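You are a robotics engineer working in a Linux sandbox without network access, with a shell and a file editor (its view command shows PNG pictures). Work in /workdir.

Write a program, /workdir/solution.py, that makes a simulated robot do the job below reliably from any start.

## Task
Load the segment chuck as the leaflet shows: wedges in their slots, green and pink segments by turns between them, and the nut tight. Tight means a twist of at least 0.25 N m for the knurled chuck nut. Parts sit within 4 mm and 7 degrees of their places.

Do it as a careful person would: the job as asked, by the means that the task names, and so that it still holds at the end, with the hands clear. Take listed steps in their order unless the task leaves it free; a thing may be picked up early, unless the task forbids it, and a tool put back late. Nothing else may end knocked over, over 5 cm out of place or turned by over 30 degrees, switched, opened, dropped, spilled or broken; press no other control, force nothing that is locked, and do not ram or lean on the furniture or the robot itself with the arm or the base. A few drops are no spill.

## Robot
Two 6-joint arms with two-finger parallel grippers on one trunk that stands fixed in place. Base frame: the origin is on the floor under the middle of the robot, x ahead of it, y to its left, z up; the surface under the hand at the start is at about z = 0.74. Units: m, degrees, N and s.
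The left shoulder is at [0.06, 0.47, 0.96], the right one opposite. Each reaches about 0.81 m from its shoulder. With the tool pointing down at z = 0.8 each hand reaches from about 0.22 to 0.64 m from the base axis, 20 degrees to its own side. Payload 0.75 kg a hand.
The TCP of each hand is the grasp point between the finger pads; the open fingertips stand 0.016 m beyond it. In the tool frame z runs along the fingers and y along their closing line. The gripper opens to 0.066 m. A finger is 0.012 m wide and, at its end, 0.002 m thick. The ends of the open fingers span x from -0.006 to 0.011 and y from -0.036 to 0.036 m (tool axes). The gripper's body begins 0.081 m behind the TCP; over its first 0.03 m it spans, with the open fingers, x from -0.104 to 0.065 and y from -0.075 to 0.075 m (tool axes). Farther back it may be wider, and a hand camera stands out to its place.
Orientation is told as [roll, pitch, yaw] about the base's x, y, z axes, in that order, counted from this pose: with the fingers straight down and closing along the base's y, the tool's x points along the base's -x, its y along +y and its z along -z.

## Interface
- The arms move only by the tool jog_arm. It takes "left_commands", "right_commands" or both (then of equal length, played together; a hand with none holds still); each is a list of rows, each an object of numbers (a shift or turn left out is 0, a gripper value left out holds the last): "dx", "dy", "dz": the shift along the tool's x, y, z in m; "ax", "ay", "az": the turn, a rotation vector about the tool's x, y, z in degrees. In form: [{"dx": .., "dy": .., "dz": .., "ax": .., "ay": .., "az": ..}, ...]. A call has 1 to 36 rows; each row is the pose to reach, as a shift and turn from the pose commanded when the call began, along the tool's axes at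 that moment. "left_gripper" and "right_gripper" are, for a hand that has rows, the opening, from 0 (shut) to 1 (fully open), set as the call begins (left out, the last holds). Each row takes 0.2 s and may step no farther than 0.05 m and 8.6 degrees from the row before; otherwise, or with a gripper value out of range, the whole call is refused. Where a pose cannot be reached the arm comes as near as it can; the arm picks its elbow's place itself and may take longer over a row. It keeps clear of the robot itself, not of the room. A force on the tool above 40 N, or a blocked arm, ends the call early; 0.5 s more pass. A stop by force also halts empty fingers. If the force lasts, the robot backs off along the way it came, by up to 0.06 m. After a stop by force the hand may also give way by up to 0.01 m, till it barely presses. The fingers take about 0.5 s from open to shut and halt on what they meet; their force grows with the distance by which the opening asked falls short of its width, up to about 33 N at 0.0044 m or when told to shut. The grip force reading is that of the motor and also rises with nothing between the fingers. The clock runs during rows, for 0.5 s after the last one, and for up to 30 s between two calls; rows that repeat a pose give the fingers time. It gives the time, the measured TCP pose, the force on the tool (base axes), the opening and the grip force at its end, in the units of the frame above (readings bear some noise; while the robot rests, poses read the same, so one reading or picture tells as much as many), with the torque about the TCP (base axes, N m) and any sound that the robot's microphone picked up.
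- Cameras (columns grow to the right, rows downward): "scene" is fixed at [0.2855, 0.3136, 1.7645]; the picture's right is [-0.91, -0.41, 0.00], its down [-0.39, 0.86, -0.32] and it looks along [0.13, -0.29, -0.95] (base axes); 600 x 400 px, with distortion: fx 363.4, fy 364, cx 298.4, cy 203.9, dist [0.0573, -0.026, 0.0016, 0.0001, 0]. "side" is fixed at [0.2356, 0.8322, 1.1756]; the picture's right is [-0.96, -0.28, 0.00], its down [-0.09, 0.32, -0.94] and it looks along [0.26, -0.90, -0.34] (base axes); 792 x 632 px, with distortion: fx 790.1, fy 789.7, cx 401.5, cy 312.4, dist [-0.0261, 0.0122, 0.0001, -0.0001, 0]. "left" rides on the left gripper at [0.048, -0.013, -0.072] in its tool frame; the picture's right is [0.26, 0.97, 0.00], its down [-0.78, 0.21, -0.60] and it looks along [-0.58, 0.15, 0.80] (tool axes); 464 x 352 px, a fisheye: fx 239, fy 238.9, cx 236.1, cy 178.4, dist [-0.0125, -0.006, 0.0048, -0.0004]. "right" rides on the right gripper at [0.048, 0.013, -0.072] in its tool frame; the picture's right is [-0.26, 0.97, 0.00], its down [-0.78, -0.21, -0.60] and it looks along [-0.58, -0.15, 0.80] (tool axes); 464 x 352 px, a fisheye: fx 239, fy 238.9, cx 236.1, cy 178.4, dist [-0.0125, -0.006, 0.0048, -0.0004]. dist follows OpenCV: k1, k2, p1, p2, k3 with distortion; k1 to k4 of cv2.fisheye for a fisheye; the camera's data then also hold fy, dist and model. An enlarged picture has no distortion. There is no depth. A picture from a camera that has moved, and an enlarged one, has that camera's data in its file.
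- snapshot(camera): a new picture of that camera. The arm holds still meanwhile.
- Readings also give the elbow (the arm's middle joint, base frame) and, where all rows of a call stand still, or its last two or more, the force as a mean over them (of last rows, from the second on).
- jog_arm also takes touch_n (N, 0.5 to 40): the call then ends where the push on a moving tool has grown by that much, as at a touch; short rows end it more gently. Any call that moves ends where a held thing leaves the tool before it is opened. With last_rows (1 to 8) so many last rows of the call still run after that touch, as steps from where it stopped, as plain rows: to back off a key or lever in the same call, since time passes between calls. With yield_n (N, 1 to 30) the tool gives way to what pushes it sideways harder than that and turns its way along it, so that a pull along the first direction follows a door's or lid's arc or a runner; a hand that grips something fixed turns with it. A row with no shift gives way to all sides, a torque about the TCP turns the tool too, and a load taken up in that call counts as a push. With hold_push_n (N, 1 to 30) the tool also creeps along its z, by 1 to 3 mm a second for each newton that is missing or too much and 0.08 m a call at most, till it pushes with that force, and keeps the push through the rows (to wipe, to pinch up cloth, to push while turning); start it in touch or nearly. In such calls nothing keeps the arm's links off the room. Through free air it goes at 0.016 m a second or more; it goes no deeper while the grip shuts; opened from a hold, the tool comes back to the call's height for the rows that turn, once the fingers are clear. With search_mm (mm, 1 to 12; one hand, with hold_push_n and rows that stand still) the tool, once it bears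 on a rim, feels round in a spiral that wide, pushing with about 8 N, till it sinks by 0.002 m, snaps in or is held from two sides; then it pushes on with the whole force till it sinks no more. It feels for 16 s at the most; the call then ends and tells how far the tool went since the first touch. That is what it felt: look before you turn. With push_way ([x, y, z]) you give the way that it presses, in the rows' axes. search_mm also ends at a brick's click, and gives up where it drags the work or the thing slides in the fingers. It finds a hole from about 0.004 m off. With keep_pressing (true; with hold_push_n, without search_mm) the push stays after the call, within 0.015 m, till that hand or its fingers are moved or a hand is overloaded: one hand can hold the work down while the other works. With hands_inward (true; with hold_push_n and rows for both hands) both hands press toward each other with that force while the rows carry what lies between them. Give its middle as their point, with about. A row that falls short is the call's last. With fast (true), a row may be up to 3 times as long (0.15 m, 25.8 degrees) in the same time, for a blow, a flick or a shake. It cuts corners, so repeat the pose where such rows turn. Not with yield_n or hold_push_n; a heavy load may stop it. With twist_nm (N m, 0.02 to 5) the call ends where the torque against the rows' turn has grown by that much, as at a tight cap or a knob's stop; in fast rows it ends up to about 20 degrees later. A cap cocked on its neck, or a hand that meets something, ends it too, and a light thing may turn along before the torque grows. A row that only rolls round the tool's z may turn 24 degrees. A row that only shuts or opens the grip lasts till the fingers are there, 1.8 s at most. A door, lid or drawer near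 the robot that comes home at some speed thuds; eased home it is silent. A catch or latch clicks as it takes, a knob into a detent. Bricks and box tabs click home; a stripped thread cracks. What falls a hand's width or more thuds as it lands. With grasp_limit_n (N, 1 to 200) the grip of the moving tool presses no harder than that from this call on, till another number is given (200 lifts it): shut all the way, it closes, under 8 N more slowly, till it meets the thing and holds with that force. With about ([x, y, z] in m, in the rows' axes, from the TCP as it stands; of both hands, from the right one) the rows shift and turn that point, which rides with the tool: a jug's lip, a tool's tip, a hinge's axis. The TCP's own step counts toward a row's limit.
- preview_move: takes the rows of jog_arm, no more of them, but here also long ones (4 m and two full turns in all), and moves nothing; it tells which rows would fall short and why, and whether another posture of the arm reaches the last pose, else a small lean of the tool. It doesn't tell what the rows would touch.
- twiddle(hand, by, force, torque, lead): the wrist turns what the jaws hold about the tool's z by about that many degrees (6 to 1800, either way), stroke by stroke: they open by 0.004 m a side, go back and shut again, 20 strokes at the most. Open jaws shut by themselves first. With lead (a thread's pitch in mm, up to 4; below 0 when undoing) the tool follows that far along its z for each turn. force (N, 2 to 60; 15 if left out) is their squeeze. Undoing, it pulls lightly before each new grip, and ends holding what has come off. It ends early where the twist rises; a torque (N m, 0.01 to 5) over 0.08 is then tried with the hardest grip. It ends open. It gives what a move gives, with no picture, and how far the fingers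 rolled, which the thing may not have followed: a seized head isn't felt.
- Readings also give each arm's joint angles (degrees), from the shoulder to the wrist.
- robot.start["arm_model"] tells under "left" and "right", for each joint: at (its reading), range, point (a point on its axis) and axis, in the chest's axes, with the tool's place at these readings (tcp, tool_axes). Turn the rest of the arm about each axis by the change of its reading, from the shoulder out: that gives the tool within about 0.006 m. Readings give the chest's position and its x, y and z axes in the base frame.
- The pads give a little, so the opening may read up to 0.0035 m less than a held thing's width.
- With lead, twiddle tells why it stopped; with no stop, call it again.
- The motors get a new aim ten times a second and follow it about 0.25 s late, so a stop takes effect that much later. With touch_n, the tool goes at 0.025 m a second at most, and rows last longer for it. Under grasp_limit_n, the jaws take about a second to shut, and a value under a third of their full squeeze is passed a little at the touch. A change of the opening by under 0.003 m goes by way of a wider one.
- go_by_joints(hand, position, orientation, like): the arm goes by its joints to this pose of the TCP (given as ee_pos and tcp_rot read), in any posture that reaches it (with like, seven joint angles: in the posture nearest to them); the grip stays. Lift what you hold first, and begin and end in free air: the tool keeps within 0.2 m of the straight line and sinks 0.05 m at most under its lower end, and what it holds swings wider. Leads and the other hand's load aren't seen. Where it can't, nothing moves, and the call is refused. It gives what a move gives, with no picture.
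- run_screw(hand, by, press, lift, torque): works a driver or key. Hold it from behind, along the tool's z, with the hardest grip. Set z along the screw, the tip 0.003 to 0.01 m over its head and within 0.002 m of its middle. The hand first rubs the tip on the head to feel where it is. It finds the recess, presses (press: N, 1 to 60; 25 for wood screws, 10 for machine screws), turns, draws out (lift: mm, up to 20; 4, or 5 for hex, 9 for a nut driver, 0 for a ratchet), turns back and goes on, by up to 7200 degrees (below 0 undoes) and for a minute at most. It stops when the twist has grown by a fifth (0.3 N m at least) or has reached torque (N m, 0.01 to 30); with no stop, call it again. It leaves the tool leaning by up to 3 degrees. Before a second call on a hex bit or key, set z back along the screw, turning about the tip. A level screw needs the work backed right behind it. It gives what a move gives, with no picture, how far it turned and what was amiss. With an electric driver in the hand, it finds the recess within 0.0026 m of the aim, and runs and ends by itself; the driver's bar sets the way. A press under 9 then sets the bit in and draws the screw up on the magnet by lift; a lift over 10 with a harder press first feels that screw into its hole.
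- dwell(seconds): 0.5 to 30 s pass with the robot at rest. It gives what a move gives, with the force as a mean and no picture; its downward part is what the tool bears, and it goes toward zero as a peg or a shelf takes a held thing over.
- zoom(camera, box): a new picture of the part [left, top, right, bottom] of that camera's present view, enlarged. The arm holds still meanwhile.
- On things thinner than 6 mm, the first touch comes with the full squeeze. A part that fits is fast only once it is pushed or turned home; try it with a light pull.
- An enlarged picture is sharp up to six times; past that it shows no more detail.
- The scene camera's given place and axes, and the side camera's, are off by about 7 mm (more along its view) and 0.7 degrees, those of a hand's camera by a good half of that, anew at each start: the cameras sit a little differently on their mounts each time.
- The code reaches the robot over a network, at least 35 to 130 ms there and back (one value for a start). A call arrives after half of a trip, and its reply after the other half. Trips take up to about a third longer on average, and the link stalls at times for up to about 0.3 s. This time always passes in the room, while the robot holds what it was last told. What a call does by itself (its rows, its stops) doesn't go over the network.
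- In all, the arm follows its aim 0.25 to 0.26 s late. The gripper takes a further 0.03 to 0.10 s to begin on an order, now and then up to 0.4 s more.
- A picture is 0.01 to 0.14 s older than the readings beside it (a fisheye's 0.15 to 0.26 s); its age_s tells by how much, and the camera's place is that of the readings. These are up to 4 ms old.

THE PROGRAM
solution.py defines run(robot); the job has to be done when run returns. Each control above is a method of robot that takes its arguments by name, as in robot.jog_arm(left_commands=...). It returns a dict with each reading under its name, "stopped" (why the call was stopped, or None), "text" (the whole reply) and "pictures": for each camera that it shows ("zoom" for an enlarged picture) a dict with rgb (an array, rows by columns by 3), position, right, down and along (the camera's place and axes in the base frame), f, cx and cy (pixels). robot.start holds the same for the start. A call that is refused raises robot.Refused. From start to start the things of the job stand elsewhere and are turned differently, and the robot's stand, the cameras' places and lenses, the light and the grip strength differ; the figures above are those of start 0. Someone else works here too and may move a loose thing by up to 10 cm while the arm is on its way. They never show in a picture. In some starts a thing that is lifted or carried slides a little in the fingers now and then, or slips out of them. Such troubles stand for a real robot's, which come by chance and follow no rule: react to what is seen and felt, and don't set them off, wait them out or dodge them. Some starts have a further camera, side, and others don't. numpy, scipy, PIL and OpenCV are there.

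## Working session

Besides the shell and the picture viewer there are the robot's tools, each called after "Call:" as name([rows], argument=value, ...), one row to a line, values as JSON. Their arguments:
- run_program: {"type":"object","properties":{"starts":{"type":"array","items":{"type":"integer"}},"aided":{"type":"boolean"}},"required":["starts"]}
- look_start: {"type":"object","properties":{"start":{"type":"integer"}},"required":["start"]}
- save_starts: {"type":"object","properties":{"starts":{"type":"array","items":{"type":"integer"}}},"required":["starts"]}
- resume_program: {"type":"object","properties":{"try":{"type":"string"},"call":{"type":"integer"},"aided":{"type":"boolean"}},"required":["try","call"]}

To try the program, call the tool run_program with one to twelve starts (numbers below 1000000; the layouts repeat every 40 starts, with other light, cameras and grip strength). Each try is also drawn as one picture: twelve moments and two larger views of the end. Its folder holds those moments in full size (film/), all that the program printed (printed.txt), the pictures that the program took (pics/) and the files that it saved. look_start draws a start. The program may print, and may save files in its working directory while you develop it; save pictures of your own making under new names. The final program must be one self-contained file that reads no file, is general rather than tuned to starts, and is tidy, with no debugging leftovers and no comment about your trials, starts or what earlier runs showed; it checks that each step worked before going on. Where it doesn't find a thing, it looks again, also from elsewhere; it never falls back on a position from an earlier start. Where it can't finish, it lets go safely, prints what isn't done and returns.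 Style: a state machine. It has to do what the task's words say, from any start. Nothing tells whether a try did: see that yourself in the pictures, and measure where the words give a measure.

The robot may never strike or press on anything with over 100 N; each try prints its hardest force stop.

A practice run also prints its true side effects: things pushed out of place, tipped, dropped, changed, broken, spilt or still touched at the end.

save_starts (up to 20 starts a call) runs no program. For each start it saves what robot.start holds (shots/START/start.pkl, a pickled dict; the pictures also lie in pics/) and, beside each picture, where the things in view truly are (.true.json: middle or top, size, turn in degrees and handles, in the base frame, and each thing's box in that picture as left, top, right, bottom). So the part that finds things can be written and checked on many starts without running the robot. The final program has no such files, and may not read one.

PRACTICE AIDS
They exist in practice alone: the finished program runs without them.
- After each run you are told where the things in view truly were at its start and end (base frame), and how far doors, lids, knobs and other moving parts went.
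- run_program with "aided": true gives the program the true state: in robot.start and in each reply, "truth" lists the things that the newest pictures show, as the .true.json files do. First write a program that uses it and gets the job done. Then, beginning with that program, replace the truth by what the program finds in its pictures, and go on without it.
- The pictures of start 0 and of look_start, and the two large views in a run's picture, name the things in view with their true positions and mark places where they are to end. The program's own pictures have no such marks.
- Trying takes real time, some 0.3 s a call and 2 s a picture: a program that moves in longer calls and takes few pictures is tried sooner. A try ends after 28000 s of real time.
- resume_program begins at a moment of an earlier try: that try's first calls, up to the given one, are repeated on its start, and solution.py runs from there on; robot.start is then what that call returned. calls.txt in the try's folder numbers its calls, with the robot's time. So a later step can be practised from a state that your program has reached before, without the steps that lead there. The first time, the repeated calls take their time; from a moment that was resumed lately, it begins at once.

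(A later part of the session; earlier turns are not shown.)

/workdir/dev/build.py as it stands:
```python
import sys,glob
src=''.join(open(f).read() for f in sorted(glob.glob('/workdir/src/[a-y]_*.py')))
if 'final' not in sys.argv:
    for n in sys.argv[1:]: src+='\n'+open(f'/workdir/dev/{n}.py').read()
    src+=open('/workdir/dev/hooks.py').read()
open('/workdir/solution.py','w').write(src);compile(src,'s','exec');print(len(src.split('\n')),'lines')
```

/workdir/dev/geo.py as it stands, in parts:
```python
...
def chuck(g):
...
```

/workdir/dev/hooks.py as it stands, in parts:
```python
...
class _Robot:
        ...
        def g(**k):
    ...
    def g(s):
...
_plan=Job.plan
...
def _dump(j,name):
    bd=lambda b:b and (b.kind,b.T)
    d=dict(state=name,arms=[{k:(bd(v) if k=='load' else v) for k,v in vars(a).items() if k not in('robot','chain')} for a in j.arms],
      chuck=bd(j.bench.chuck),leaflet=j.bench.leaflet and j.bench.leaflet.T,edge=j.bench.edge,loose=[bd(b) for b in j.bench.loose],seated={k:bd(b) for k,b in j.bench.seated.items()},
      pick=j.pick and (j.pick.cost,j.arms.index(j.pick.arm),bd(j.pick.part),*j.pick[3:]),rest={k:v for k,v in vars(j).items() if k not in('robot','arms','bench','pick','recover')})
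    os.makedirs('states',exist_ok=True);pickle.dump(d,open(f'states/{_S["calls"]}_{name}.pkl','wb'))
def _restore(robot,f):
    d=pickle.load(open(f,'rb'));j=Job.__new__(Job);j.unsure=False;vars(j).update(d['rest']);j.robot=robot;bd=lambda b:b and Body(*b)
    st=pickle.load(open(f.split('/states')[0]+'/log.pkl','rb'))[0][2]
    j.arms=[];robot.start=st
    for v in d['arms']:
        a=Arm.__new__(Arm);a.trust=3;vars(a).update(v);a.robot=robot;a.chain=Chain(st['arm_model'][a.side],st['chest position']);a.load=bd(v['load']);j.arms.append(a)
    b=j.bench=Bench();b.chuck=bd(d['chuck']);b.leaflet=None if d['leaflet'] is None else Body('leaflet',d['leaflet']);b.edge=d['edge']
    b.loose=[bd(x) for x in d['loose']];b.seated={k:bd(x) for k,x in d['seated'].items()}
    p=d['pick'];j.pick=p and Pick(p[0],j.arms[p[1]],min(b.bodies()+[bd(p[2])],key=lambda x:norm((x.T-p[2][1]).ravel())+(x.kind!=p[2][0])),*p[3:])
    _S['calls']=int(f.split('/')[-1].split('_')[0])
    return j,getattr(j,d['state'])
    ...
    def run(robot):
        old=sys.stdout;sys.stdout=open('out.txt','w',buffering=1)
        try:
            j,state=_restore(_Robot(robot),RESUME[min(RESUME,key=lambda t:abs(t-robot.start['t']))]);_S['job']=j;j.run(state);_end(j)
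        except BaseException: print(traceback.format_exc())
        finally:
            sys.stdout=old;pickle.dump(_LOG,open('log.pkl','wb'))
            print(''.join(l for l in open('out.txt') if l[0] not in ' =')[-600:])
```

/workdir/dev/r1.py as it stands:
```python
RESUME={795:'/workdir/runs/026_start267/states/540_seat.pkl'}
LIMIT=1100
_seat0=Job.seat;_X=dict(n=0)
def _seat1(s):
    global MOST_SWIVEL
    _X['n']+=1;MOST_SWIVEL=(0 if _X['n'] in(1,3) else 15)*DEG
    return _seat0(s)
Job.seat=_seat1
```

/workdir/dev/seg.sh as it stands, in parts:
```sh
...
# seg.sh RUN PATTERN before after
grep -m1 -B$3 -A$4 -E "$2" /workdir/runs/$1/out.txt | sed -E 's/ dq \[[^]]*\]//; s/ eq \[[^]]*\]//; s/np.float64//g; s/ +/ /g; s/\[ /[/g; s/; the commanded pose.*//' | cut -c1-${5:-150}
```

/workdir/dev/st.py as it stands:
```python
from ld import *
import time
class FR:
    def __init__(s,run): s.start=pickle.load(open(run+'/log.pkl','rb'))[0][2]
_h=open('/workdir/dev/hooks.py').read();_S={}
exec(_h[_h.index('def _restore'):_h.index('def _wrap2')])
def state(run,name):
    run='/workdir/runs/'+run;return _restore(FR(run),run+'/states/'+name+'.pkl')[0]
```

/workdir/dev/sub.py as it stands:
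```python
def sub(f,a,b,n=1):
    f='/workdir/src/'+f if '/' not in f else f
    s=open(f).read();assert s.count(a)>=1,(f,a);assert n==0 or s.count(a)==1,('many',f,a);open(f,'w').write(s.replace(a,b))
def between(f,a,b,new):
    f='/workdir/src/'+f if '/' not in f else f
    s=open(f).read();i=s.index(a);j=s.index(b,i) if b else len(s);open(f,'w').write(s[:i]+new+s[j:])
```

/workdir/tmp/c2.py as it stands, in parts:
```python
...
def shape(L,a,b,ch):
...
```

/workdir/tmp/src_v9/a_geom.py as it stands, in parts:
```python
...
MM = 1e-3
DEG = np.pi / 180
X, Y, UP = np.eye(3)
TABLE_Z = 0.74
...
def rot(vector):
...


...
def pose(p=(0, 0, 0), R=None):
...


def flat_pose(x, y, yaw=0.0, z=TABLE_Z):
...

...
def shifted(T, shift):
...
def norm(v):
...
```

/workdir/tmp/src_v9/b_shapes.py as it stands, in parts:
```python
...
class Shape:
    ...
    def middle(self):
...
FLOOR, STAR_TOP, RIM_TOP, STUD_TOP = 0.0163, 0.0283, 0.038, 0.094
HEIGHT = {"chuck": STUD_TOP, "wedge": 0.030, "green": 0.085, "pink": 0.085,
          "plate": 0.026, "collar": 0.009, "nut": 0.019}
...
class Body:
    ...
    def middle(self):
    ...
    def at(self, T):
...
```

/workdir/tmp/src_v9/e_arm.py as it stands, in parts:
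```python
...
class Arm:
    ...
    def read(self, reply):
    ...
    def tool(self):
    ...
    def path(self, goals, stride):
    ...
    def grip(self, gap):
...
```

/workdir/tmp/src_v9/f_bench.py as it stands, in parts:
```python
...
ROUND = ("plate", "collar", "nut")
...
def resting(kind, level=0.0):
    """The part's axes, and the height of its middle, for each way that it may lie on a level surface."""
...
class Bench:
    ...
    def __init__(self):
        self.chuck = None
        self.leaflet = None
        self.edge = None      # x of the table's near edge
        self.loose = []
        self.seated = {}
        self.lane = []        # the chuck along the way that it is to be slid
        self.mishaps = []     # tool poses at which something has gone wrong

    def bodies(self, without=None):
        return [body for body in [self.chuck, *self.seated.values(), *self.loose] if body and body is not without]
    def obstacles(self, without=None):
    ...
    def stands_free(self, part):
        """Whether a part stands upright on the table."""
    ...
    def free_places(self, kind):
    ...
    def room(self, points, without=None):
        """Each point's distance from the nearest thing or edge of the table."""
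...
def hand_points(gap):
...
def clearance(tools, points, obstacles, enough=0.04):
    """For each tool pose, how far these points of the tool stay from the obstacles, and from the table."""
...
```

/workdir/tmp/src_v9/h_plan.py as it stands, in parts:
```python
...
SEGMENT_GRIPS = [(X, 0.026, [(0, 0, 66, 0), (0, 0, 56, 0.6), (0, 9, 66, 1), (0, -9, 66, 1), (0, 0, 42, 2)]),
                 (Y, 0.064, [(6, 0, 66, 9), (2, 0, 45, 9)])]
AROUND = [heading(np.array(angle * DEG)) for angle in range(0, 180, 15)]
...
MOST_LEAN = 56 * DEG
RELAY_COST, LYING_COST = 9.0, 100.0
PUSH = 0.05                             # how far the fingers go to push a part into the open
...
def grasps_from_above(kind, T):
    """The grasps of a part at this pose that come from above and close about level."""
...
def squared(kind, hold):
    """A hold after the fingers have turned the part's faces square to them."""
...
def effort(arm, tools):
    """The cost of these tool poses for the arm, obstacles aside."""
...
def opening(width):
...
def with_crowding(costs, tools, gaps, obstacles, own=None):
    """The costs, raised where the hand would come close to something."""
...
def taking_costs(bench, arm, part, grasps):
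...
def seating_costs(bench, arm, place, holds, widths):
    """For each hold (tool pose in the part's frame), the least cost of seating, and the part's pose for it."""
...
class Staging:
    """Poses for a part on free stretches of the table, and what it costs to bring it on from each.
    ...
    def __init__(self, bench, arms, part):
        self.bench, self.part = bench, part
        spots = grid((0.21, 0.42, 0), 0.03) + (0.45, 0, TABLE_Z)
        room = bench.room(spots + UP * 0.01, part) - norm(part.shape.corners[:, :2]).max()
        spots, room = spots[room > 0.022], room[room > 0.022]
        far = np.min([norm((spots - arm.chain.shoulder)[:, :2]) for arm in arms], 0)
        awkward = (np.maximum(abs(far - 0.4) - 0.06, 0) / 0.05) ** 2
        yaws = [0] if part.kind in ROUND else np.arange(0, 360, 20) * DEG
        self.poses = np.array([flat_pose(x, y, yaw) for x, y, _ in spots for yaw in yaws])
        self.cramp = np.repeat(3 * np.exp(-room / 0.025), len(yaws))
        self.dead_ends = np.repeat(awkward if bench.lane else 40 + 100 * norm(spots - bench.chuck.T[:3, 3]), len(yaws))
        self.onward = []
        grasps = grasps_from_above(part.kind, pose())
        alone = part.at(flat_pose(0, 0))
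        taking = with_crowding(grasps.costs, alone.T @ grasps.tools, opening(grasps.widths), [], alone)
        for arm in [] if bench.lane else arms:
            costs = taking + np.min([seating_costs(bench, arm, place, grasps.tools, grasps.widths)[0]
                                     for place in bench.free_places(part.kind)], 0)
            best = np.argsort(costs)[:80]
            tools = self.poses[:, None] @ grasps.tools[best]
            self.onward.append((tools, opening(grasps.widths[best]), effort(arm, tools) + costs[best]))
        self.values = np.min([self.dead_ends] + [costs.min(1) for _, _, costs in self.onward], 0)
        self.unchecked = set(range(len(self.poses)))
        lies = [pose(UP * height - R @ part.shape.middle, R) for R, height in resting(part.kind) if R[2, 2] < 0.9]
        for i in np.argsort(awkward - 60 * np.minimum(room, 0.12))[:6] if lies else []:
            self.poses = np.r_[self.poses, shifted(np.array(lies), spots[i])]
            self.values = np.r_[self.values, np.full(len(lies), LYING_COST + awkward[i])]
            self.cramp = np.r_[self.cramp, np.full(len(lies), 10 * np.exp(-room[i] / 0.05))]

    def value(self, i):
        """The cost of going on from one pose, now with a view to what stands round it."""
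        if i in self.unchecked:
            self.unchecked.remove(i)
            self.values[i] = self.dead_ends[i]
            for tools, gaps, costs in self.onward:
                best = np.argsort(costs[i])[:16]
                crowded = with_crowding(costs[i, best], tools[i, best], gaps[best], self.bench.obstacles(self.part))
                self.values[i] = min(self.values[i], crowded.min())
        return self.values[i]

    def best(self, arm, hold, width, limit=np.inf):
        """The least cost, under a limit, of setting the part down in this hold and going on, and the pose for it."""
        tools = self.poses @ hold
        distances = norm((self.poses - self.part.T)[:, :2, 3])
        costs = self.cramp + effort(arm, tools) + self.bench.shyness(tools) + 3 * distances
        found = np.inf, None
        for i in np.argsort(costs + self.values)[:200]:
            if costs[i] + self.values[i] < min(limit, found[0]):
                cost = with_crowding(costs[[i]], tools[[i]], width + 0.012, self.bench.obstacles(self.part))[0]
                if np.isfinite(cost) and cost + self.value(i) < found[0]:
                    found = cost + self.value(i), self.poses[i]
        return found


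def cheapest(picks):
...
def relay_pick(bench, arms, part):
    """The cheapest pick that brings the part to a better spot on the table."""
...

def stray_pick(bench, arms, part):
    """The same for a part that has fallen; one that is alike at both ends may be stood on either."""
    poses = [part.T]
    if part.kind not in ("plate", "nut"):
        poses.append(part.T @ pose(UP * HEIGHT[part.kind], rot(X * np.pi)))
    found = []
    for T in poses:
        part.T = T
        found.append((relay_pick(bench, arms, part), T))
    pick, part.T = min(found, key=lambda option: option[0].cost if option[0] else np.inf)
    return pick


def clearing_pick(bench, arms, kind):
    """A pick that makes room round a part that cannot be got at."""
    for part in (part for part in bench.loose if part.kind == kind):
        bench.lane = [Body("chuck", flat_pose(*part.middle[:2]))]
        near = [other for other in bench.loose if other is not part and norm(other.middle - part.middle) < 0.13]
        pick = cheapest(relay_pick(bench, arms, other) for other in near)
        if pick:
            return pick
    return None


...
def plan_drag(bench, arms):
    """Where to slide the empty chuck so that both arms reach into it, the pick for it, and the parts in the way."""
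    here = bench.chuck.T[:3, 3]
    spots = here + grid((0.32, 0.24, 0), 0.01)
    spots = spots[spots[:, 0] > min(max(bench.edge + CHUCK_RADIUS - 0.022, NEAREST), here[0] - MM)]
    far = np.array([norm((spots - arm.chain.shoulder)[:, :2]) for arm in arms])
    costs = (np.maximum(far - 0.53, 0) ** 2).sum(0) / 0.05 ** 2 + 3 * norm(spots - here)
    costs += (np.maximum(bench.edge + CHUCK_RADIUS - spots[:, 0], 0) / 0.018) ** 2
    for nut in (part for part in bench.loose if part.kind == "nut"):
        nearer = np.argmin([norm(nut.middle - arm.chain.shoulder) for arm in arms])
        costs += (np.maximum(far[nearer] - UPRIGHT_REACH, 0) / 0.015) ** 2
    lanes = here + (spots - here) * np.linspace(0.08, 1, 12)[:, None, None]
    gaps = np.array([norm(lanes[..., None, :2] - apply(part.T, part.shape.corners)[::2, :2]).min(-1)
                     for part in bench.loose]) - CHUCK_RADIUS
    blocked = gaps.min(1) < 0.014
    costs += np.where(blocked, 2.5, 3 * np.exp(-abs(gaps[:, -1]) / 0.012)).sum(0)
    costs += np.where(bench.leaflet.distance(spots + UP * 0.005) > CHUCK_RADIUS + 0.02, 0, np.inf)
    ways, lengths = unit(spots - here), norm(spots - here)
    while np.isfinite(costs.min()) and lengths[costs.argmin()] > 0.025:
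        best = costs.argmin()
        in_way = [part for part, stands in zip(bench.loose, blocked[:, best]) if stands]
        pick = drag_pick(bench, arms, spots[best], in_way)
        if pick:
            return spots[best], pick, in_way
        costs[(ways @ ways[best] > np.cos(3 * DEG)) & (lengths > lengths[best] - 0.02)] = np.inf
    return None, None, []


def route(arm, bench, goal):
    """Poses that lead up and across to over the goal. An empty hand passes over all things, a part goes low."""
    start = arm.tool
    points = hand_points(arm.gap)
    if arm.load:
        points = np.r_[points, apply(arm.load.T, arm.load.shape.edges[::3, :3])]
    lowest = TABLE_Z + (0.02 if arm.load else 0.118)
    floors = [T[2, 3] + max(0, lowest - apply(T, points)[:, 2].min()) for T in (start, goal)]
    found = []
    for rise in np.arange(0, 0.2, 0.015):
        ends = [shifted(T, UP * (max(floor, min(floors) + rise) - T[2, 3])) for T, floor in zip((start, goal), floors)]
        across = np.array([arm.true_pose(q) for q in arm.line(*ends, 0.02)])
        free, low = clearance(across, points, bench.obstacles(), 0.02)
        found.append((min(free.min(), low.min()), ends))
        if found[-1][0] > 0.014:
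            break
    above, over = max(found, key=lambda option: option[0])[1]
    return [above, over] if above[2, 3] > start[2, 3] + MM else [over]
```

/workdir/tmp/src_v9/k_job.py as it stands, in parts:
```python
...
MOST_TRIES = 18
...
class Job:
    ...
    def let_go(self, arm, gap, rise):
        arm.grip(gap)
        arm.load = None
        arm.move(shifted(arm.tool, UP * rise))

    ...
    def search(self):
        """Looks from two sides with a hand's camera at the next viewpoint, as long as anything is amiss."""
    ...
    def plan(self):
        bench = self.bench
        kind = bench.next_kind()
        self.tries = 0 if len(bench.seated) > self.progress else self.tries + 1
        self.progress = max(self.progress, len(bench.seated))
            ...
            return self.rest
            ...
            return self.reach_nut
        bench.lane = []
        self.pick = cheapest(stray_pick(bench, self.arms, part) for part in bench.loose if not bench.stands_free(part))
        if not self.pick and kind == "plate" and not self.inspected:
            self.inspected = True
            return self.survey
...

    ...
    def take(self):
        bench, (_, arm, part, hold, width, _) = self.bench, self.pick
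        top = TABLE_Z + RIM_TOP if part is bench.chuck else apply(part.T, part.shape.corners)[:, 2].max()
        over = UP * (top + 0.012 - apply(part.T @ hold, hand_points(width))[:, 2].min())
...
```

```bash
cd /workdir/dev && python3 - <<'E'
from sub import *
sub('h_plan.py','''            self.poses = np.r_[self.poses, shifted(np.array(lies), spots[i])]
            self.values = np.r_[self.values, np.full(len(lies), LYING_COST + awkward[i])]
''','''            poses = shifted(np.array(lies), spots[i])
            tools = poses[:, None] @ grasps.tools[np.isfinite(taking)]
            rising = np.min([effort(arm, tools) for arm in arms], 0) + np.where(abs(tools[..., 2, 1]) < 0.3, 0, np.inf)
            self.poses = np.r_[self.poses, poses]
            self.values = np.r_[self.values, LYING_COST + awkward[i] + np.minimum(2 * rising.min(1), 60)]
''')
between('h_plan.py','def stray_pick(','def clearing_pick(','''def stray_pick(bench, arms, part):
    """The same for a part that has fallen. One that is alike at both ends had best stand on its old foot again:
    that is the end which needs the lesser turn from its last known pose, and lies nearer to where it stood.
    """
    poses, before = [part.T], bench.handled
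    if part.kind not in ("plate", "nut"):
        poses.append(part.T @ pose(UP * HEIGHT[part.kind], rot(X * np.pi)))
    likeness = np.zeros(len(poses))
    if before and before.kind == part.kind and part.kind not in ROUND:
        fall = (part.middle - before.middle) * (1, 1, 0)
        fall /= max(norm(fall), 0.06)
        likeness = np.array([(before.T * T)[:3, :3].sum() / 2 + T[:3, 2] @ fall for T in poses])
    found = []
    for T, doubt in zip(poses, np.minimum(likeness.max() - likeness, 1)):
        part.T = T
        pick = relay_pick(bench, arms, part)
        found.append((pick.cost + WRONG_END_COST * doubt if pick else np.inf, pick, T))
    _, pick, part.T = min(found, key=lambda option: option[0])
    return pick


''')
sub('h_plan.py','RELAY_COST, LYING_COST = 9.0, 100.0','RELAY_COST, LYING_COST, WRONG_END_COST = 9.0, 100.0, 130.0')
sub('f_bench.py','''        self.mishaps = []     # tool poses at which something has gone wrong
''','''        self.mishaps = []     # tool poses at which something has gone wrong
        self.handled = None   # the part that a hand last dealt with, as it was last known
''')
sub('k_job.py','''        arm.grip(gap)
        arm.load = None
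''','''        if arm.load:
            self.bench.handled = arm.load.at(arm.tool @ arm.load.T)
        arm.grip(gap)
        arm.load = None
''')
sub('k_job.py','''        bench.lane = []
        self.pick = cheapest(stray_pick''','''        bench.lane = []
        if self.tries > MOST_TRIES / 2:
            bench.handled = None
        self.pick = cheapest(stray_pick''')
sub('k_job.py','''        top = TABLE_Z + RIM_TOP if part is bench.chuck''','''        bench.handled = part
        top = TABLE_Z + RIM_TOP if part is bench.chuck''')
sub('/workdir/dev/hooks.py',"edge=j.bench.edge,loose=[bd(b) for b in j.bench.loose]","edge=j.bench.edge,handled=bd(j.bench.handled),loose=[bd(b) for b in j.bench.loose]")
sub('/workdir/dev/hooks.py',"b.edge=d['edge']\n","b.edge=d['edge'];b.handled=bd(d.get('handled'))\n")
E
awk 'length>120' ../src/*.py; cat > t11.py <<'E'
from st import *
import glob
for run,rec in (('033_start328',286),('033_start330',281),('033_start335',351),('031_start313',401),('026_start277',162)):
    r=state(run,f'{rec}_recover');a=[a for a in r.arms if a.load][0]
    L=pickle.load(open(f'/workdir/runs/{run}/log.pkl','rb'));a.read(L[rec][2])
    n=min(int(f.split('/')[-1].split('_')[0]) for f in glob.glob(f'/workdir/runs/{run}/states/*_plan.pkl') if int(f.split('/')[-1].split('_')[0])>rec)
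    j=state(run,f'{n}_plan');b=j.bench;before=b.handled=a.load.at(a.tool@a.load.T)
    for step in range(3):
        S=[p for p in b.loose if not b.stands_free(p)]
        if not S: break
        part=S[0];before=b.handled;fall=(part.middle-before.middle)*(1,1,0);t=time.process_time()
        p=stray_pick(b,j.arms,part)
        print(run,n,part.kind,'mid',part.middle.round(3),'fall',fall.round(3),'top',part.T[:3,2].round(2),'trace',(before.T*part.T)[:3,:3].sum().round(2),p and (round(p.cost,1),p.arm.side,p.width,round(np.arccos(-(part.T@p.tool)[2,2])/DEG)),f'{time.process_time()-t:.1f}s')
        if not p: break
        b.loose.remove(part);hold=squared(part.kind,p.tool);g=Staging(b,j.arms,part).best(p.arm,hold,p.width)[1]
        print('     ->',g[:3,3].round(2),g[:3,2].round(2),'lean',round(np.arccos(-(g@hold)[2,2])/DEG));b.handled=part.at(g);b.loose.append(part.at(g))
E
python3 t11.py | sed 's/np.float64//g'
```

```text
033_start328 304 green mid [0.65 0.08 0.75] fall [ 0.07  0.01 -0.  ] top [-1.    0.07 -0.  ] trace -0.66 ((33.2), 'left', (0.064), 50) 1.9s
     -> [0.57 0.33 0.74] [0. 0. 1.] lean 40
033_start330 300 green mid [0.67 0.04 0.75] fall [ 0.03 -0.04 -0.  ] top [-0.67  0.74 -0.01] trace -0.49 ((31.7), 'left', (0.064), 50) 2.0s
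     -> [0.57 0.24 0.74] [0. 0. 1.] lean 40
033_start335 369 green mid [0.61 0.34 0.75] fall [ 0.04  0.05 -0.  ] top [-0.36 -0.93  0.  ] trace -0.49 ((30.5), 'left', (0.064), 34) 2.4s
     -> [0.54 0.33 0.74] [0. 0. 1.] lean 56
031_start313 425 pink mid [0.37 0.05 0.8 ] fall [-0.01 -0.01 -0.  ] top [ 0.34  0.92 -0.18] trace -1.0 ((29.1), 'left', (0.064), 45) 2.7s
     -> [0.45 0.42 0.74] [0. 0. 1.] lean 56
026_start277 181 wedge mid [ 0.54 -0.26  0.75] fall [ 0.03 -0.03 -0.  ] top [0.82 0.57 0.  ] trace 0.41 ((116.8), 'right', (0.03), 1) 3.5s
     -> [ 0.46 -0.28  0.75] [-0.92  0.38  0.  ] lean 1
026_start277 181 wedge mid [ 0.45 -0.27  0.75] fall [0. 0. 0.] top [-0.92  0.38  0.  ] trace 3.0 ((23.4), 'right', (0.051), 43) 2.9s
     -> [ 0.45 -0.27  0.74] [0. 0. 1.] lean 48
```

```bash
cd /workdir/dev && cat > t12.py <<'E'
from st import *
for run,n in (('033_start328',304),('033_start330',300),('033_start335',369),('031_start313',425)):
    j=state(run,f'{n}_plan');b=j.bench;part=[p for p in b.loose if not b.stands_free(p)][0]
    for T in (part.T,part.T@pose(UP*HEIGHT[part.kind],rot(X*np.pi))):
        part.T=T;p=relay_pick(b,j.arms,part);g=grasps_from_above(part.kind,T)
        c=np.min([taking_costs(b,a,part,g) for a in j.arms],0);ok=np.isfinite(c)
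        print(run,T[:3,2].round(2),T[:3,0].round(1),p and round(p.cost,1),len(c),[(int(g.contacts[i][2]/MM),round(np.arccos(-g.tools[i][2,2])/DEG),round(c[i])) for i in np.argsort(c)[:8] if ok[i]])
E
python3 t12.py | sed 's/np.float64//g'
```

```text
033_start328 [-1.    0.07 -0.  ] [-0.  0.  1.] 33.2 56 [(66, 48, 16), (66, 40, 16), (45, 40, 19)]
033_start328 [ 1.   -0.07  0.  ] [-0.  0.  1.] None 56 []
033_start330 [-0.67  0.74 -0.01] [-0.  0.  1.] 31.7 56 [(66, 40, 17), (66, 48, 17), (66, 48, 18)]
033_start330 [ 0.67 -0.74  0.01] [-0.  0.  1.] None 56 []
033_start335 [ 0.36  0.93 -0.  ] [-0.  0.  1.] None 56 [(45, 88, 11), (45, 96, 11), (66, 96, 11), (66, 96, 11), (45, 88, 11), (45, 80, 11), (45, 96, 11), (45, 104, 11)]
033_start335 [-0.36 -0.93  0.  ] [-0.  0.  1.] 30.5 56 [(45, 88, 11), (45, 96, 11), (45, 88, 11), (45, 96, 11), (45, 80, 11), (45, 80, 11), (66, 80, 11), (66, 88, 11)]
031_start313 [-0.34 -0.92  0.18] [0.1 0.1 1. ] None 56 [(45, 120, 12), (45, 112, 12), (45, 120, 13), (45, 128, 13), (45, 128, 13)]
031_start313 [ 0.34  0.92 -0.18] [0.1 0.1 1. ] 29.1 56 [(66, 88, 10), (66, 88, 11), (66, 80, 11), (66, 80, 11), (66, 96, 11), (66, 72, 11), (66, 72, 11), (66, 96, 11)]
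```

```bash
cd /workdir/dev && grep -n "^SIDES" -A3 ../src/f_bench.py; cat > t13.py <<'E'
from st import *
j=state('033_start335','369_plan');b=j.bench;part=[p for p in b.loose if not b.stands_free(p)][0];a=j.arms[0]
g=grasps_from_above(part.kind,part.T);c=taking_costs(b,a,part,g);i=c.argmin();S=Staging(b,j.arms,part);n=len(S.unchecked)
print(len(S.poses),n,S.values[n:].min(),c[i]);tools=S.poses[n:]@squared(part.kind,g.tools[i]);e=effort(a,tools);print(np.isfinite(e).sum())
ok=np.isfinite(e);f,h=clearance(tools[ok],hand_points(.076),b.obstacles(part),.02);print(f.round(3)[:8],h.round(4)[:8],S.poses[n:][ok][0].round(3))
print(clearance((part.T@g.tools[i])[None],hand_points(.066),[],.02),part.T.round(3), S.best(a,g.tools[i],.064))
E
python3 t13.py
```

```text
9:SIDES = {"wedge": [(-0.13, 1, 0), (1, 0, 0)], "green": [(-1, 0, 0), (1, 0, 0), (-0.41, 1, 0)]}
10:SIDES["pink"] = SIDES["green"]          # the faces, besides its foot, that a part may come to lie on
11-
12-# A place has a pose in the chuck's frame and a way in. The part's foot is first held at the height "hover",
13-# then lowered to "gate", both at the radial offset "aside" where it has more room, and only there brought over
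3456 2916 103.41555409684405 10.983002954857609
0Traceback (most recent call last):
  File "/workdir/dev/t13.py", line 5, in <module>
    ok=np.isfinite(e);f,h=clearance(tools[ok],hand_points(.076),b.obstacles(part),.02);print(f.round(3)[:8],h.round(4)[:8],S.poses[n:][ok][0].round(3))
                                                                                                                           ~~~~~~~~~~~~~~~^^^
IndexError: index 0 is out of bounds for axis 0 with size 0
```

```bash
cd /workdir/dev && python3 - <<'E'
from sub import *
sub('h_plan.py','''        far = np.min([norm((spots - arm.chain.shoulder)[:, :2]) for arm in arms], 0)
        awkward = (np.maximum(abs(far - 0.4) - 0.06, 0) / 0.05) ** 2
''','''        far = np.array([norm((spots - arm.chain.shoulder)[:, :2]) for arm in arms])
        awkward = (np.maximum(abs(far - 0.4) - 0.06, 0) / 0.05) ** 2
''')
between('h_plan.py','        self.dead_ends = np.repeat(','        self.onward = []','''        detours = awkward.min(0) if bench.lane else 40 + 100 * norm(spots - bench.chuck.T[:3, 3])
        self.dead_ends = np.repeat(detours, len(yaws))
''')
between('h_plan.py','        for i in np.argsort(awkward - 60','    def value(self','''        for arm, costs in zip(arms, awkward) if lies else []:
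            for i in np.argsort(costs - 60 * np.minimum(room, 0.12))[:4]:
                poses = shifted(np.array(lies), spots[i])
                tools = poses[:, None] @ grasps.tools[np.isfinite(taking)]
                rising = np.where(abs(tools[..., 2, 1]) < 0.3, effort(arm, tools), np.inf).min(1)
                self.poses = np.r_[self.poses, poses]
                self.values = np.r_[self.values, LYING_COST + costs[i] + np.minimum(2 * rising, 60)]
                self.cramp = np.r_[self.cramp, np.full(len(lies), 10 * np.exp(-room[i] / 0.05))]

''')
sub('h_plan.py','(Y, 0.064, [(6, 0, 66, 9), (2, 0, 45, 9)])]','(Y, 0.064, [(6, 0, 66, 9), (2, 0, 45, 9), (6, 0, 22, 16)])]')
E
awk 'length>120' ../src/*.py; python3 t11.py | sed 's/np.float64//g'
```

```text
033_start328 304 green mid [0.65 0.08 0.75] fall [ 0.07  0.01 -0.  ] top [ 1.   -0.07  0.  ] trace 0.65 ((142.4), 'left', (0.064), 46) 2.2s
     -> [0.46 0.46 0.75] [-0.31 -0.95  0.  ] lean 46
033_start328 304 green mid [0.45 0.42 0.75] fall [0. 0. 0.] top [-0.31 -0.95  0.  ] trace 3.0 ((28.5), 'left', (0.064), 34) 2.2s
     -> [0.45 0.42 0.74] [0. 0. 1.] lean 56
033_start330 300 green mid [0.67 0.04 0.75] fall [ 0.03 -0.04 -0.  ] top [ 0.67 -0.74  0.01] trace 0.49 ((146.2), 'left', (0.064), 46) 2.0s
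     -> [0.39 0.4  0.75] [ 0.1  -0.99  0.  ] lean 46
033_start330 300 green mid [0.39 0.36 0.75] fall [0. 0. 0.] top [ 0.1  -0.99  0.  ] trace 3.0 ((128.9), 'left', (0.064), 2) 2.3s
     -> [0.42 0.33 0.75] [-0.67  0.74  0.  ] lean 2
033_start330 300 green mid [0.39 0.36 0.75] fall [0. 0. 0.] top [-0.67  0.74  0.  ] trace 3.0 ((26.6), 'left', (0.064), 42) 2.2s
     -> [0.39 0.36 0.74] [0. 0. 1.] lean 48
033_start335 369 green mid [0.61 0.34 0.75] fall [ 0.04  0.05 -0.  ] top [ 0.36  0.93 -0.  ] trace 0.51 ((128.8), 'left', (0.064), 2) 2.9s
     -> [0.55 0.35 0.75] [-0.91 -0.41  0.  ] lean 2
033_start335 369 green mid [0.51 0.33 0.75] fall [0. 0. 0.] top [-0.91 -0.41  0.  ] trace 3.0 ((126.9), 'left', (0.064), 2) 2.7s
     -> [0.55 0.35 0.75] [-0.91 -0.41  0.  ] lean 2
033_start335 369 green mid [0.51 0.33 0.75] fall [0. 0. 0.] top [-0.91 -0.41  0.  ] trace 3.0 ((126.9), 'left', (0.064), 2) 2.8s
     -> [0.55 0.35 0.75] [-0.91 -0.41  0.  ] lean 2
031_start313 425 pink mid [0.37 0.05 0.8 ] fall [-0.01 -0.01 -0.  ] top [-0.34 -0.92  0.18] trace 1.34 ((130.9), 'left', (0.064), 33) 3.7s
     -> [0.52 0.38 0.75] [-0.31  0.95  0.  ] lean 22
031_start313 425 pink mid [0.51 0.42 0.75] fall [0. 0. 0.] top [-0.31  0.95  0.  ] trace 3.0 ((25.6), 'left', (0.064), 42) 3.2s
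     -> [0.48 0.42 0.74] [0. 0. 1.] lean 48
026_start277 181 wedge mid [ 0.54 -0.26  0.75] fall [ 0.03 -0.03 -0.  ] top [0.82 0.57 0.  ] trace 0.41 ((116.8), 'right', (0.03), 1) 3.7s
     -> [ 0.46 -0.28  0.75] [-0.92  0.38  0.  ] lean 1
026_start277 181 wedge mid [ 0.45 -0.27  0.75] fall [0. 0. 0.] top [-0.92  0.38  0.  ] trace 3.0 ((23.4), 'right', (0.051), 43) 3.2s
     -> [ 0.45 -0.27  0.74] [0. 0. 1.] lean 48
```

```bash
cd /workdir/dev && python3 - <<'E'
from sub import *
between('h_plan.py','        yaws = [0] if part.kind in ROUND else np.arange(0, 360, 20) * DEG\n        self.poses','    def best(self, arm, hold','''        roomy = np.argsort(awkward - 60 * np.minimum(room, 0.12))[:, :4].ravel()
        yaws = [0] if part.kind in ROUND else np.arange(0, 360, 20) * DEG
        sides = [pose(UP * height - R @ part.shape.middle, R) for R, height in resting(part.kind) if R[2, 2] < 0.9]
        stands = np.array([flat_pose(x, y, yaw) for x, y, _ in spots for yaw in yaws])
        lies = np.reshape([shifted(T, spots[i]) for i in roomy for T in sides], (-1, 4, 4))
        self.poses = np.r_[stands, lies]
        self.cramp = np.r_[np.repeat(3 * np.exp(-room / 0.025), len(yaws)),
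                           np.repeat(10 * np.exp(-room[roomy] / 0.05), len(sides))]
        detours = awkward.min(0) if bench.lane else 40 + 100 * norm(spots - bench.chuck.T[:3, 3])
        self.dead_ends = np.r_[np.repeat(detours, len(yaws)), np.full(len(lies), 2 * LYING_COST)]
        grasps = self.grasps = grasps_from_above(part.kind, pose())
        alone = part.at(flat_pose(0, 0))
        taking = with_crowding(grasps.costs, alone.T @ grasps.tools, opening(grasps.widths), [], alone)
        self.onward = np.full((len(arms), len(self.poses), len(taking)), np.inf)
        for arm, onward in zip(arms, self.onward):
            if not bench.lane:
                costs = taking + np.min([seating_costs(bench, arm, place, grasps.tools, grasps.widths)[0]
                                         for place in bench.free_places(part.kind)], 0)
                best = np.argsort(costs)[:80]
                onward[:len(stands), best] = effort(arm, stands[:, None] @ grasps.tools[best]) + costs[best]
            tools = lies[:, None] @ grasps.tools
            usable = (tools[..., 2, 2] < -np.cos(MOST_LEAN - 4 * DEG)) & (abs(tools[..., 2, 1]) < 0.3)
            if usable.any():
                onward[len(stands):][usable] = LYING_COST + 2 * effort(arm, tools[usable]) + (taking * usable)[usable]
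        self.values = np.minimum(self.dead_ends, self.onward.min((0, 2)))
        self.unchecked = set(range(len(self.poses)))

    def value(self, i):
        """The cost of going on from one pose, now with a view to what stands round it."""
        if i in self.unchecked:
            self.unchecked.remove(i)
            self.values[i] = self.dead_ends[i]
            for costs in self.onward[:, i]:
                best = np.argsort(costs)[:16]
                tools, gaps = self.poses[i] @ self.grasps.tools[best], opening(self.grasps.widths[best])
                crowded = with_crowding(costs[best], tools, gaps, self.bench.obstacles(self.part))
                self.values[i] = min(self.values[i], crowded.min())
        return self.values[i]

''')
sub('h_plan.py','''            if usable.any():
                onward[len(stands):][usable] = LYING_COST + 2 * effort(arm, tools[usable]) + (taking * usable)[usable]
''','''            onward[len(stands):] = np.where(usable, LYING_COST + 2 * effort(arm, tools) + taking, np.inf)
''')
E
awk 'length>120' ../src/*.py; python3 t11.py | sed 's/np.float64//g'; cat simplan.py | head -40
```

```text
033_start328 304 green mid [0.65 0.08 0.75] fall [ 0.07  0.01 -0.  ] top [ 1.   -0.07  0.  ] trace 0.65 ((151.6), 'left', (0.064), 46) 2.5s
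     -> [0.47 0.46 0.75] [-0.5  -0.87  0.  ] lean 46
033_start328 304 green mid [0.45 0.42 0.75] fall [0. 0. 0.] top [-0.5  -0.87  0.  ] trace 3.0 ((28.2), 'left', (0.064), 42) 2.6s
     -> [0.45 0.42 0.74] [0. 0. 1.] lean 48
033_start330 300 green mid [0.67 0.04 0.75] fall [ 0.03 -0.04 -0.  ] top [ 0.67 -0.74  0.01] trace 0.49 ((155.8), 'left', (0.064), 46) 2.3s
     -> [0.4  0.43 0.75] [-0.31 -0.95  0.  ] lean 46
033_start330 300 green mid [0.39 0.39 0.75] fall [0. 0. 0.] top [-0.31 -0.95  0.  ] trace 3.0 ((26.8), 'left', (0.064), 42) 2.6s
     -> [0.39 0.36 0.74] [0. 0. 1.] lean 48
033_start335 369 green mid [0.61 0.34 0.75] fall [ 0.04  0.05 -0.  ] top [ 0.36  0.93 -0.  ] trace 0.51 ((139.2), 'left', (0.064), 2) 3.7s
     -> [0.57 0.36 0.75] [-0.67 -0.74  0.  ] lean 2
033_start335 369 green mid [0.54 0.33 0.75] fall [0. 0. 0.] top [-0.67 -0.74  0.  ] trace 3.0 ((28.5), 'left', (0.064), 42) 3.6s
     -> [0.54 0.33 0.74] [0. 0. 1.] lean 48
031_start313 425 pink mid [0.37 0.05 0.8 ] fall [-0.01 -0.01 -0.  ] top [-0.34 -0.92  0.18] trace 1.34 ((139.9), 'left', (0.064), 33) 4.0s
     -> [0.52 0.38 0.75] [-0.31  0.95  0.  ] lean 22
031_start313 425 pink mid [0.51 0.42 0.75] fall [0. 0. 0.] top [-0.31  0.95  0.  ] trace 3.0 ((25.6), 'left', (0.064), 42) 3.5s
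     -> [0.48 0.42 0.74] [0. 0. 1.] lean 48
026_start277 181 wedge mid [ 0.54 -0.26  0.75] fall [ 0.03 -0.03 -0.  ] top [0.82 0.57 0.  ] trace 0.41 ((120.8), 'right', (0.03), 1) 4.4s
     -> [ 0.46 -0.28  0.75] [-0.92  0.38  0.  ] lean 1
026_start277 181 wedge mid [ 0.45 -0.27  0.75] fall [0. 0. 0.] top [-0.92  0.38  0.  ] trace 3.0 ((23.4), 'right', (0.051), 43) 3.7s
     -> [ 0.45 -0.27  0.74] [0. 0. 1.] lean 48
from ld import *
import time
class FakeRobot:
    def __init__(s,n): s.start=pickle.load(open(f'/workdir/shots/{n}/start.pkl','rb'))
rng=np.random.default_rng(0)
lo,hi=map(int,sys.argv[1:3])
SC=pickle.load(open('/workdir/tmp/scenes.pkl','rb'))
def down(b,arms,pk):
    k=pk.part.kind
    c,T=Staging(b,arms,pk.part).best(pk.arm,squared(k,pk.tool),pk.width);b.loose.append(Body(k,T));return c
for s in (range(lo,hi) if len(sys.argv)==3 else map(int,sys.argv[1:])):
    rng=np.random.default_rng(s+int(os.environ.get('SEED',0))*100);t0=time.time();r=FakeRobot(s);arms=[Arm(r,a) for a in('left','right')]
    for a in arms: a.errors[:6]=rng.uniform(-3.5,3.5,6)*DEG
    B=truth(s);b=Bench();b.chuck=B[0];b.loose=B[1:];b.edge=SC[s][0];b.leaflet=Body('leaflet',SC[s][1]);out=[]
    for _ in range(8):
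        b.lane=[]
        p,dk,bl=plan_drag(b,arms)
        if p is None: break
        b.lane=[b.chuck.at(shifted(b.chuck.T,(p-b.chuck.T[:3,3])*k)) for k in (.25,.5,.75,1)]
        if bl:
            x=bl[0];pk=relay_pick(b,arms,x)
            if not pk: out.append('NOCLEAR');break
            b.loose.remove(x);down(b,arms,pk);out.append(f'<{x.kind} {pk.cost:.0f}>');continue
        pk=dk
        if not pk: out.append('NODRAG');break
        out.append(f'D{pk.arm.side[0]}{np.arccos(-pk.tool[2,2])/DEG:.0f},{pk.cost:.0f},{norm(p-b.chuck.T[:3,3])*100:.0f}cm')
        b.chuck=b.chuck.at(pose(p,b.chuck.T[:3,:3]))
    b.lane=[]
    while (k:=b.next_kind()) and len(out)<30:
        pk=plan_pick(b,arms,k)
        if pk is None: out.append('STUCK '+k);break
        b.loose.remove(pk.part);lean=np.arccos(np.clip(-pk.tool[2,2],-1,1))/DEG
        if pk.place: b.seated[pk.place]=Body(k,b.place_pose(pk.place));out.append(f'{k[0]}{pk.arm.side[0].upper()}{lean:.0f}')
        else:
            c=down(b,arms,pk);out.append(f'[{k[0]}{pk.arm.side[0].upper()}{lean:.0f} w{pk.width*1e3:.0f} c{pk.cost:.0f}]')
            if os.environ.get('V'): print(k,pk.part.T[:2,3],'->',b.loose[-1].T[:2,3],yaw_of(b.loose[-1].T)/DEG,c,'leaflet',b.leaflet.T[:2,3],b.free_places(k))
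    print(s,f'e{b.edge:.2f}',b.chuck.T[:2,3],np.array([norm(b.chuck.T[:2,3]-a.chain.shoulder[:2]) for a in arms]),' '.join(out),f'{time.time()-t0:.0f}s',flush=True)
```

```bash
cd /workdir/dev && sed -i 's/RELAY_COST, LYING_COST, WRONG_END_COST = 9.0, 100.0, 130.0/RELAY_COST, LYING_COST, WRONG_END_COST = 9.0, 100.0, 145.0/' ../src/h_plan.py && grep -n WRONG_END_COST ../src/h_plan.py; (OMP_NUM_THREADS=1 timeout 560 python3 simplan.py 0 20 > ../tmp/sp_a.txt 2>&1 & OMP_NUM_THREADS=1 timeout 560 python3 simplan.py 20 40 > ../tmp/sp_b.txt 2>&1; wait); cat ../tmp/sp_a.txt ../tmp/sp_b.txt | grep -c "n[LR]0"; grep -h -E "STUCK|NOCLEAR|NODRAG|Error|Traceback" ../tmp/sp_?.txt | cut -c1-250; cat ../tmp/sp_?.txt | grep -o -E "[<\[][a-z]" | sort | uniq -c
```

```text
22:RELAY_COST, LYING_COST, WRONG_END_COST = 9.0, 100.0, 145.0
251:        found.append((pick.cost + WRONG_END_COST * doubt if pick else np.inf, pick, T))
40
      4 <c
      7 <p
      2 <w
     19 [g
      1 [n
      6 [p
      5 [w
```

```bash
cd /workdir && grep -h -E "== recover .* c(286|281|351) " runs/033_start3{28,30,35}/out.txt && python3 - <<'E'
import sys,re;sys.path.insert(0,'/workdir/dev')
from sub import *
R={}
for s,c in ((328,286),(330,281),(335,351)):
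    t=float(re.search(rf'== recover t=([\d.]+) c{c} ',open(f'runs/033_start{s}/out.txt').read())[1]);R[t]=f'/workdir/runs/033_start{s}/states/{c}_recover.pkl'
open('dev/r1.py','w').write(f'RESUME={R}\nSPAN=170\n')
h=open('dev/hooks.py').read()
if 'SPAN' not in h: sub('/workdir/dev/hooks.py',"            j,state=_restore(","            if 'SPAN' in globals(): globals()['LIMIT']=robot.start['t']+SPAN\n            j,state=_restore(")
E
cat dev/r1.py; python3 dev/build.py r1
```

```text
== recover t=437.1 c286 
== recover t=462.2 c281 
== recover t=554.1 c351 
RESUME={437.1: '/workdir/runs/033_start328/states/286_recover.pkl', 462.2: '/workdir/runs/033_start330/states/281_recover.pkl', 554.1: '/workdir/runs/033_start335/states/351_recover.pkl'}
SPAN=170
2428 lines
```

Call:
resume_program(try="033_start330", call=281, aided=true)

```text
start 330: the program ran to its end; ended at 641 s after 107 calls; force stops 0; side effects: sc segment4 is still touched; picture: runs/034_start330/film.png
truly, at the start (base frame, m): chuck body middle [0.516, -0.074, 0.787], turned 88.0 degrees; brass wedge middle [0.638, -0.224, 0.755], turned -29.0 degrees; coarse grinding segment middle [0.632, 0.09, 0.782], turned -174.0 degrees; brass wedge middle [0.623, -0.297, 0.755], turned 11.0 degrees; fine grinding segment middle [0.509, 0.129, 0.782], turned 27.0 degrees; brass wedge middle [0.723, -0.355, 0.755], turned -5.0 degrees; coarse grinding segment middle [0.642, 0.241, 0.782], turned -177.0 degrees; brass wedge middle [0.438, -0.237, 0.755], turned 5.0 degrees; fine grinding segment middle [0.415, 0.252, 0.782], turned -175.0 degrees; brass wedge middle [0.565, -0.235, 0.755], turned -22.0 degrees; coarse grinding segment middle [0.747, 0.209, 0.782], turned 165.0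 degrees; brass wedge middle [0.623, -0.376, 0.755], turned -28.0 degrees; fine grinding segment middle [0.475, 0.365, 0.782], turned -154.0 degrees; clamp plate middle [0.368, 0.133, 0.753], turned 73.0 degrees; thrust collar middle [0.362, -0.063, 0.744], turned 143.0 degrees; knurled chuck nut middle [0.446, -0.319, 0.749], turned 83.0 degrees
truly, at the end (base frame, m): chuck body middle [0.386, -0.037, 0.787], turned 88.0 degrees; brass wedge middle [0.443, -0.006, 0.771], turned 28.0 degrees; coarse grinding segment middle [0.427, 0.028, 0.798], turned 58.0 degrees; brass wedge middle [0.441, -0.07, 0.771], turned -31.0 degrees; fine grinding segment middle [0.509, 0.129, 0.782], turned 27.0 degrees; brass wedge middle [0.388, 0.028, 0.771], turned 88.0 degrees; coarse grinding segment middle [0.31, -0.036, 0.798], turned 178.0 degrees; brass wedge middle [0.385, -0.1, 0.771], turned -92.0 degrees; fine grinding segment middle [0.415, 0.252, 0.782], turned -175.0 degrees; brass wedge middle [0.332, -0.003, 0.771], turned 149.0 degrees; coarse grinding segment middle [0.533, -0.107, 0.795], turned 120.0 degrees; brass wedge middle [0.33, -0.068, 0.771], turned -151.0 degrees; fine grinding segment middle [0.475, 0.365, 0.782], turned -154.0 degrees; clamp plate middle [0.368, 0.133, 0.753], turned 73.0 degrees; thrust collar middle [0.354, -0.196, 0.744], turned 147.0 degrees; knurled chuck nut middle [0.446, -0.319, 0.749], turned 83.0 degrees
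TIME LIMIT
Not done: 1 green not in place, 3 pink not in place, 1 plate not in place, 1 collar not in place, 1 nut not in place, nut not tight
END -g--gp [2.2 1. ] BAD pink:130mm/31 pink:224mm/127 green:97mm/122 pink:340mm/148
```

```bash
cd /workdir && ls runs | tail -2 && grep -E "^(==|Trouble|EXC|  found|  truth)" runs/034_start330/out.txt | grep -v -E "== (plan|search|survey|recover)" | sed 's/np.float64//g; s/array//; s/ unsure.*//; s/we([^)]*) //g' | cut -c1-170; sed -n '/== take/,$p' runs/034_start330/out.txt | grep -E "look|==" | head -22 | cut -c1-150
```

```text
033_start335
034_start330
  found 7 [] missing {'green': 1} hints [[0.66, 0.04]]
  found 1 [('green', [0.667, 0.035, 0.753], 90, True)] missing {} hints []
  truth [('green', [0.659, 0.052, 0.753], 90)]
  truth in chuck gr(r76 a91 z16 t0) we(r64 a121 z16 t0)
== take t=489.4 c300 ('left', 'green', ([0.64, 0.07]), None, 'lean', 46, 'w', (0.064), 'cost', (155.9))
== set_down t=507.9 c309 
  truth in chuck gr(r76 a91 z16 t0) we(r64 a121 z16 t0)
== take t=523.6 c318 ('left', 'green', ([0.4 , 0.43]), None, 'lean', 42, 'w', (0.064), 'cost', (26.8))
== set_down t=541.8 c328 
  truth in chuck gr(r76 a91 z16 t0) we(r64 a121 z16 t0)
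== take t=556.3 c336 ('left', 'green', ([0.39, 0.36]), ('pocket', 1), 'lean', 16, 'w', (0.026), 'cost', (2.3))
== seat t=570.6 c344 
  truth in chuck gr(r77 a-30 z16 t0) gr(r76 a91 z16 t0) we(r64 a121 z16 t0)
== take t=590.8 c359 ('left', 'green', ([0.76, 0.19]), None, 'lean', 49, 'w', (0.064), 'cost', (45.4))
== set_down t=606.3 c369 
  truth in chuck gr(r77 a-30 z16 t0) gr(r76 a91 z16 t0) we(r64 a121 z16 t0)
== take t=619.6 c377 ('right', 'green', ([ 0.54, -0.12]), ('pocket', 5), 'lean', 8, 'w', (0.026), 'cost', (6.8))
== take t=489.4 c300 ('left', 'green', array([0.64, 0.07]), None, 'lean', 46, 'w', np.float64(0.064), 'cost', np.float64(155.9))
  look 3 c302 l  cam [ 0.  -0.4 -0.7  0.1 -0.1  0.1] pi0.93/87 gr0.92/133 0.2s
  look 4 c304 l  cam [-0.8 -0.1  1.1  0.1 -0.  -0. ] gr0.94/134 0.1s
== set_down t=507.9 c309 
  look 5 c311 l load 0.93 [ 0.4  0.2 -0.2 -0.3 -0.2 -0.7] cam [ 1.2 -1.5 -0.4  0.4  0.1  0.1] pl0.90/39 pi0.92/28 pi0.84/96 0.1s
  look 6 c313 l load 0.93 [-0.1 -0.   0.   0.1 -0.2  0.2] cam [ 0.4 -0.1  0.2 -0.   0.   0. ] pi0.88/38 0.1s
  look 7 c318 l  cam [ 0.7 -0.3 -0.3 -0.1 -0.  -0.1] pi0.91/51 gr0.96/134 0.1s
== plan t=523.6 c318 
== take t=523.6 c318 ('left', 'green', array([0.4 , 0.43]), None, 'lean', 42, 'w', np.float64(0.064), 'cost', np.float64(26.8))
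  look 8 c321 l  cam [ 1.2 -0.4  0.1  0.2  0.2  0.8] pi0.89/42 gr0.98/45 0.1s
  look 9 c323 l  cam [ 0.3 -0.3  1.1  0.1 -0.   0. ] gr0.88/104 0.1s
== set_down t=541.8 c328 
  look 10 c330 l load 0.88 [0.4 0.4 0.3 0.2 0.8 0.5] cam [-0.5 -0.2 -0.1  0.1  0.4 -0.1] pl0.84/231 pi0.96/81 pi0.90/66 0.1s
  look 11 c332 l load 0.88 [ 0.  -0.1 -0.   0.  -0.1 -0.1] cam [ 0.1 -0.1 -0.5  0.   0.  -0. ] pl0.87/202 pi0.93/74 pi0.85/51 0.1s
  look 12 c336 l  cam [ 0.1 -0.  -0.1  0.   0.1 -0.1] pl0.84/241 pi0.95/104 pi0.85/122 gr0.92/114 0.1s
== plan t=556.3 c336 
== take t=556.3 c336 ('left', 'green', array([0.39, 0.36]), ('pocket', 1), 'lean', 16, 'w', np.float64(0.026), 'cost', np.float64(2.3))
  look 13 c339 l  cam [-0.4 -0.3  0.7  0.5  0.4  0.4] pi0.94/78 pi0.85/85 gr0.84/90 0.1s
  look 14 c341 l  cam [-0.3  0.4 -0.1  0.2  0.1  0.1] pi0.94/70 pi0.84/75 gr0.88/90 0.1s
== seat t=570.6 c344 
  look 15 c346 l load 0.91 [ 0.3  0.   0.4  0.4 -0.2 -0.1] cam [-0.3  0.6 -0.4  0.3  0.1  0.1] ch0.75/240 we0.84/81 we0.79/39 we0.88/31 we0.75/60 pi0.
  look 16 c348 l load 0.90 [-0.   0.2 -0.   0.2  0.  -0.1] cam [-0.1 -0.7  0.2  0.1  0.1  0. ] ch0.76/162 we0.81/56 we0.91/39 we0.77/56 pi0.90/134 co0
```

```bash
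cd /workdir && python3 dev/build.py lim
```

```text
2427 lines
```

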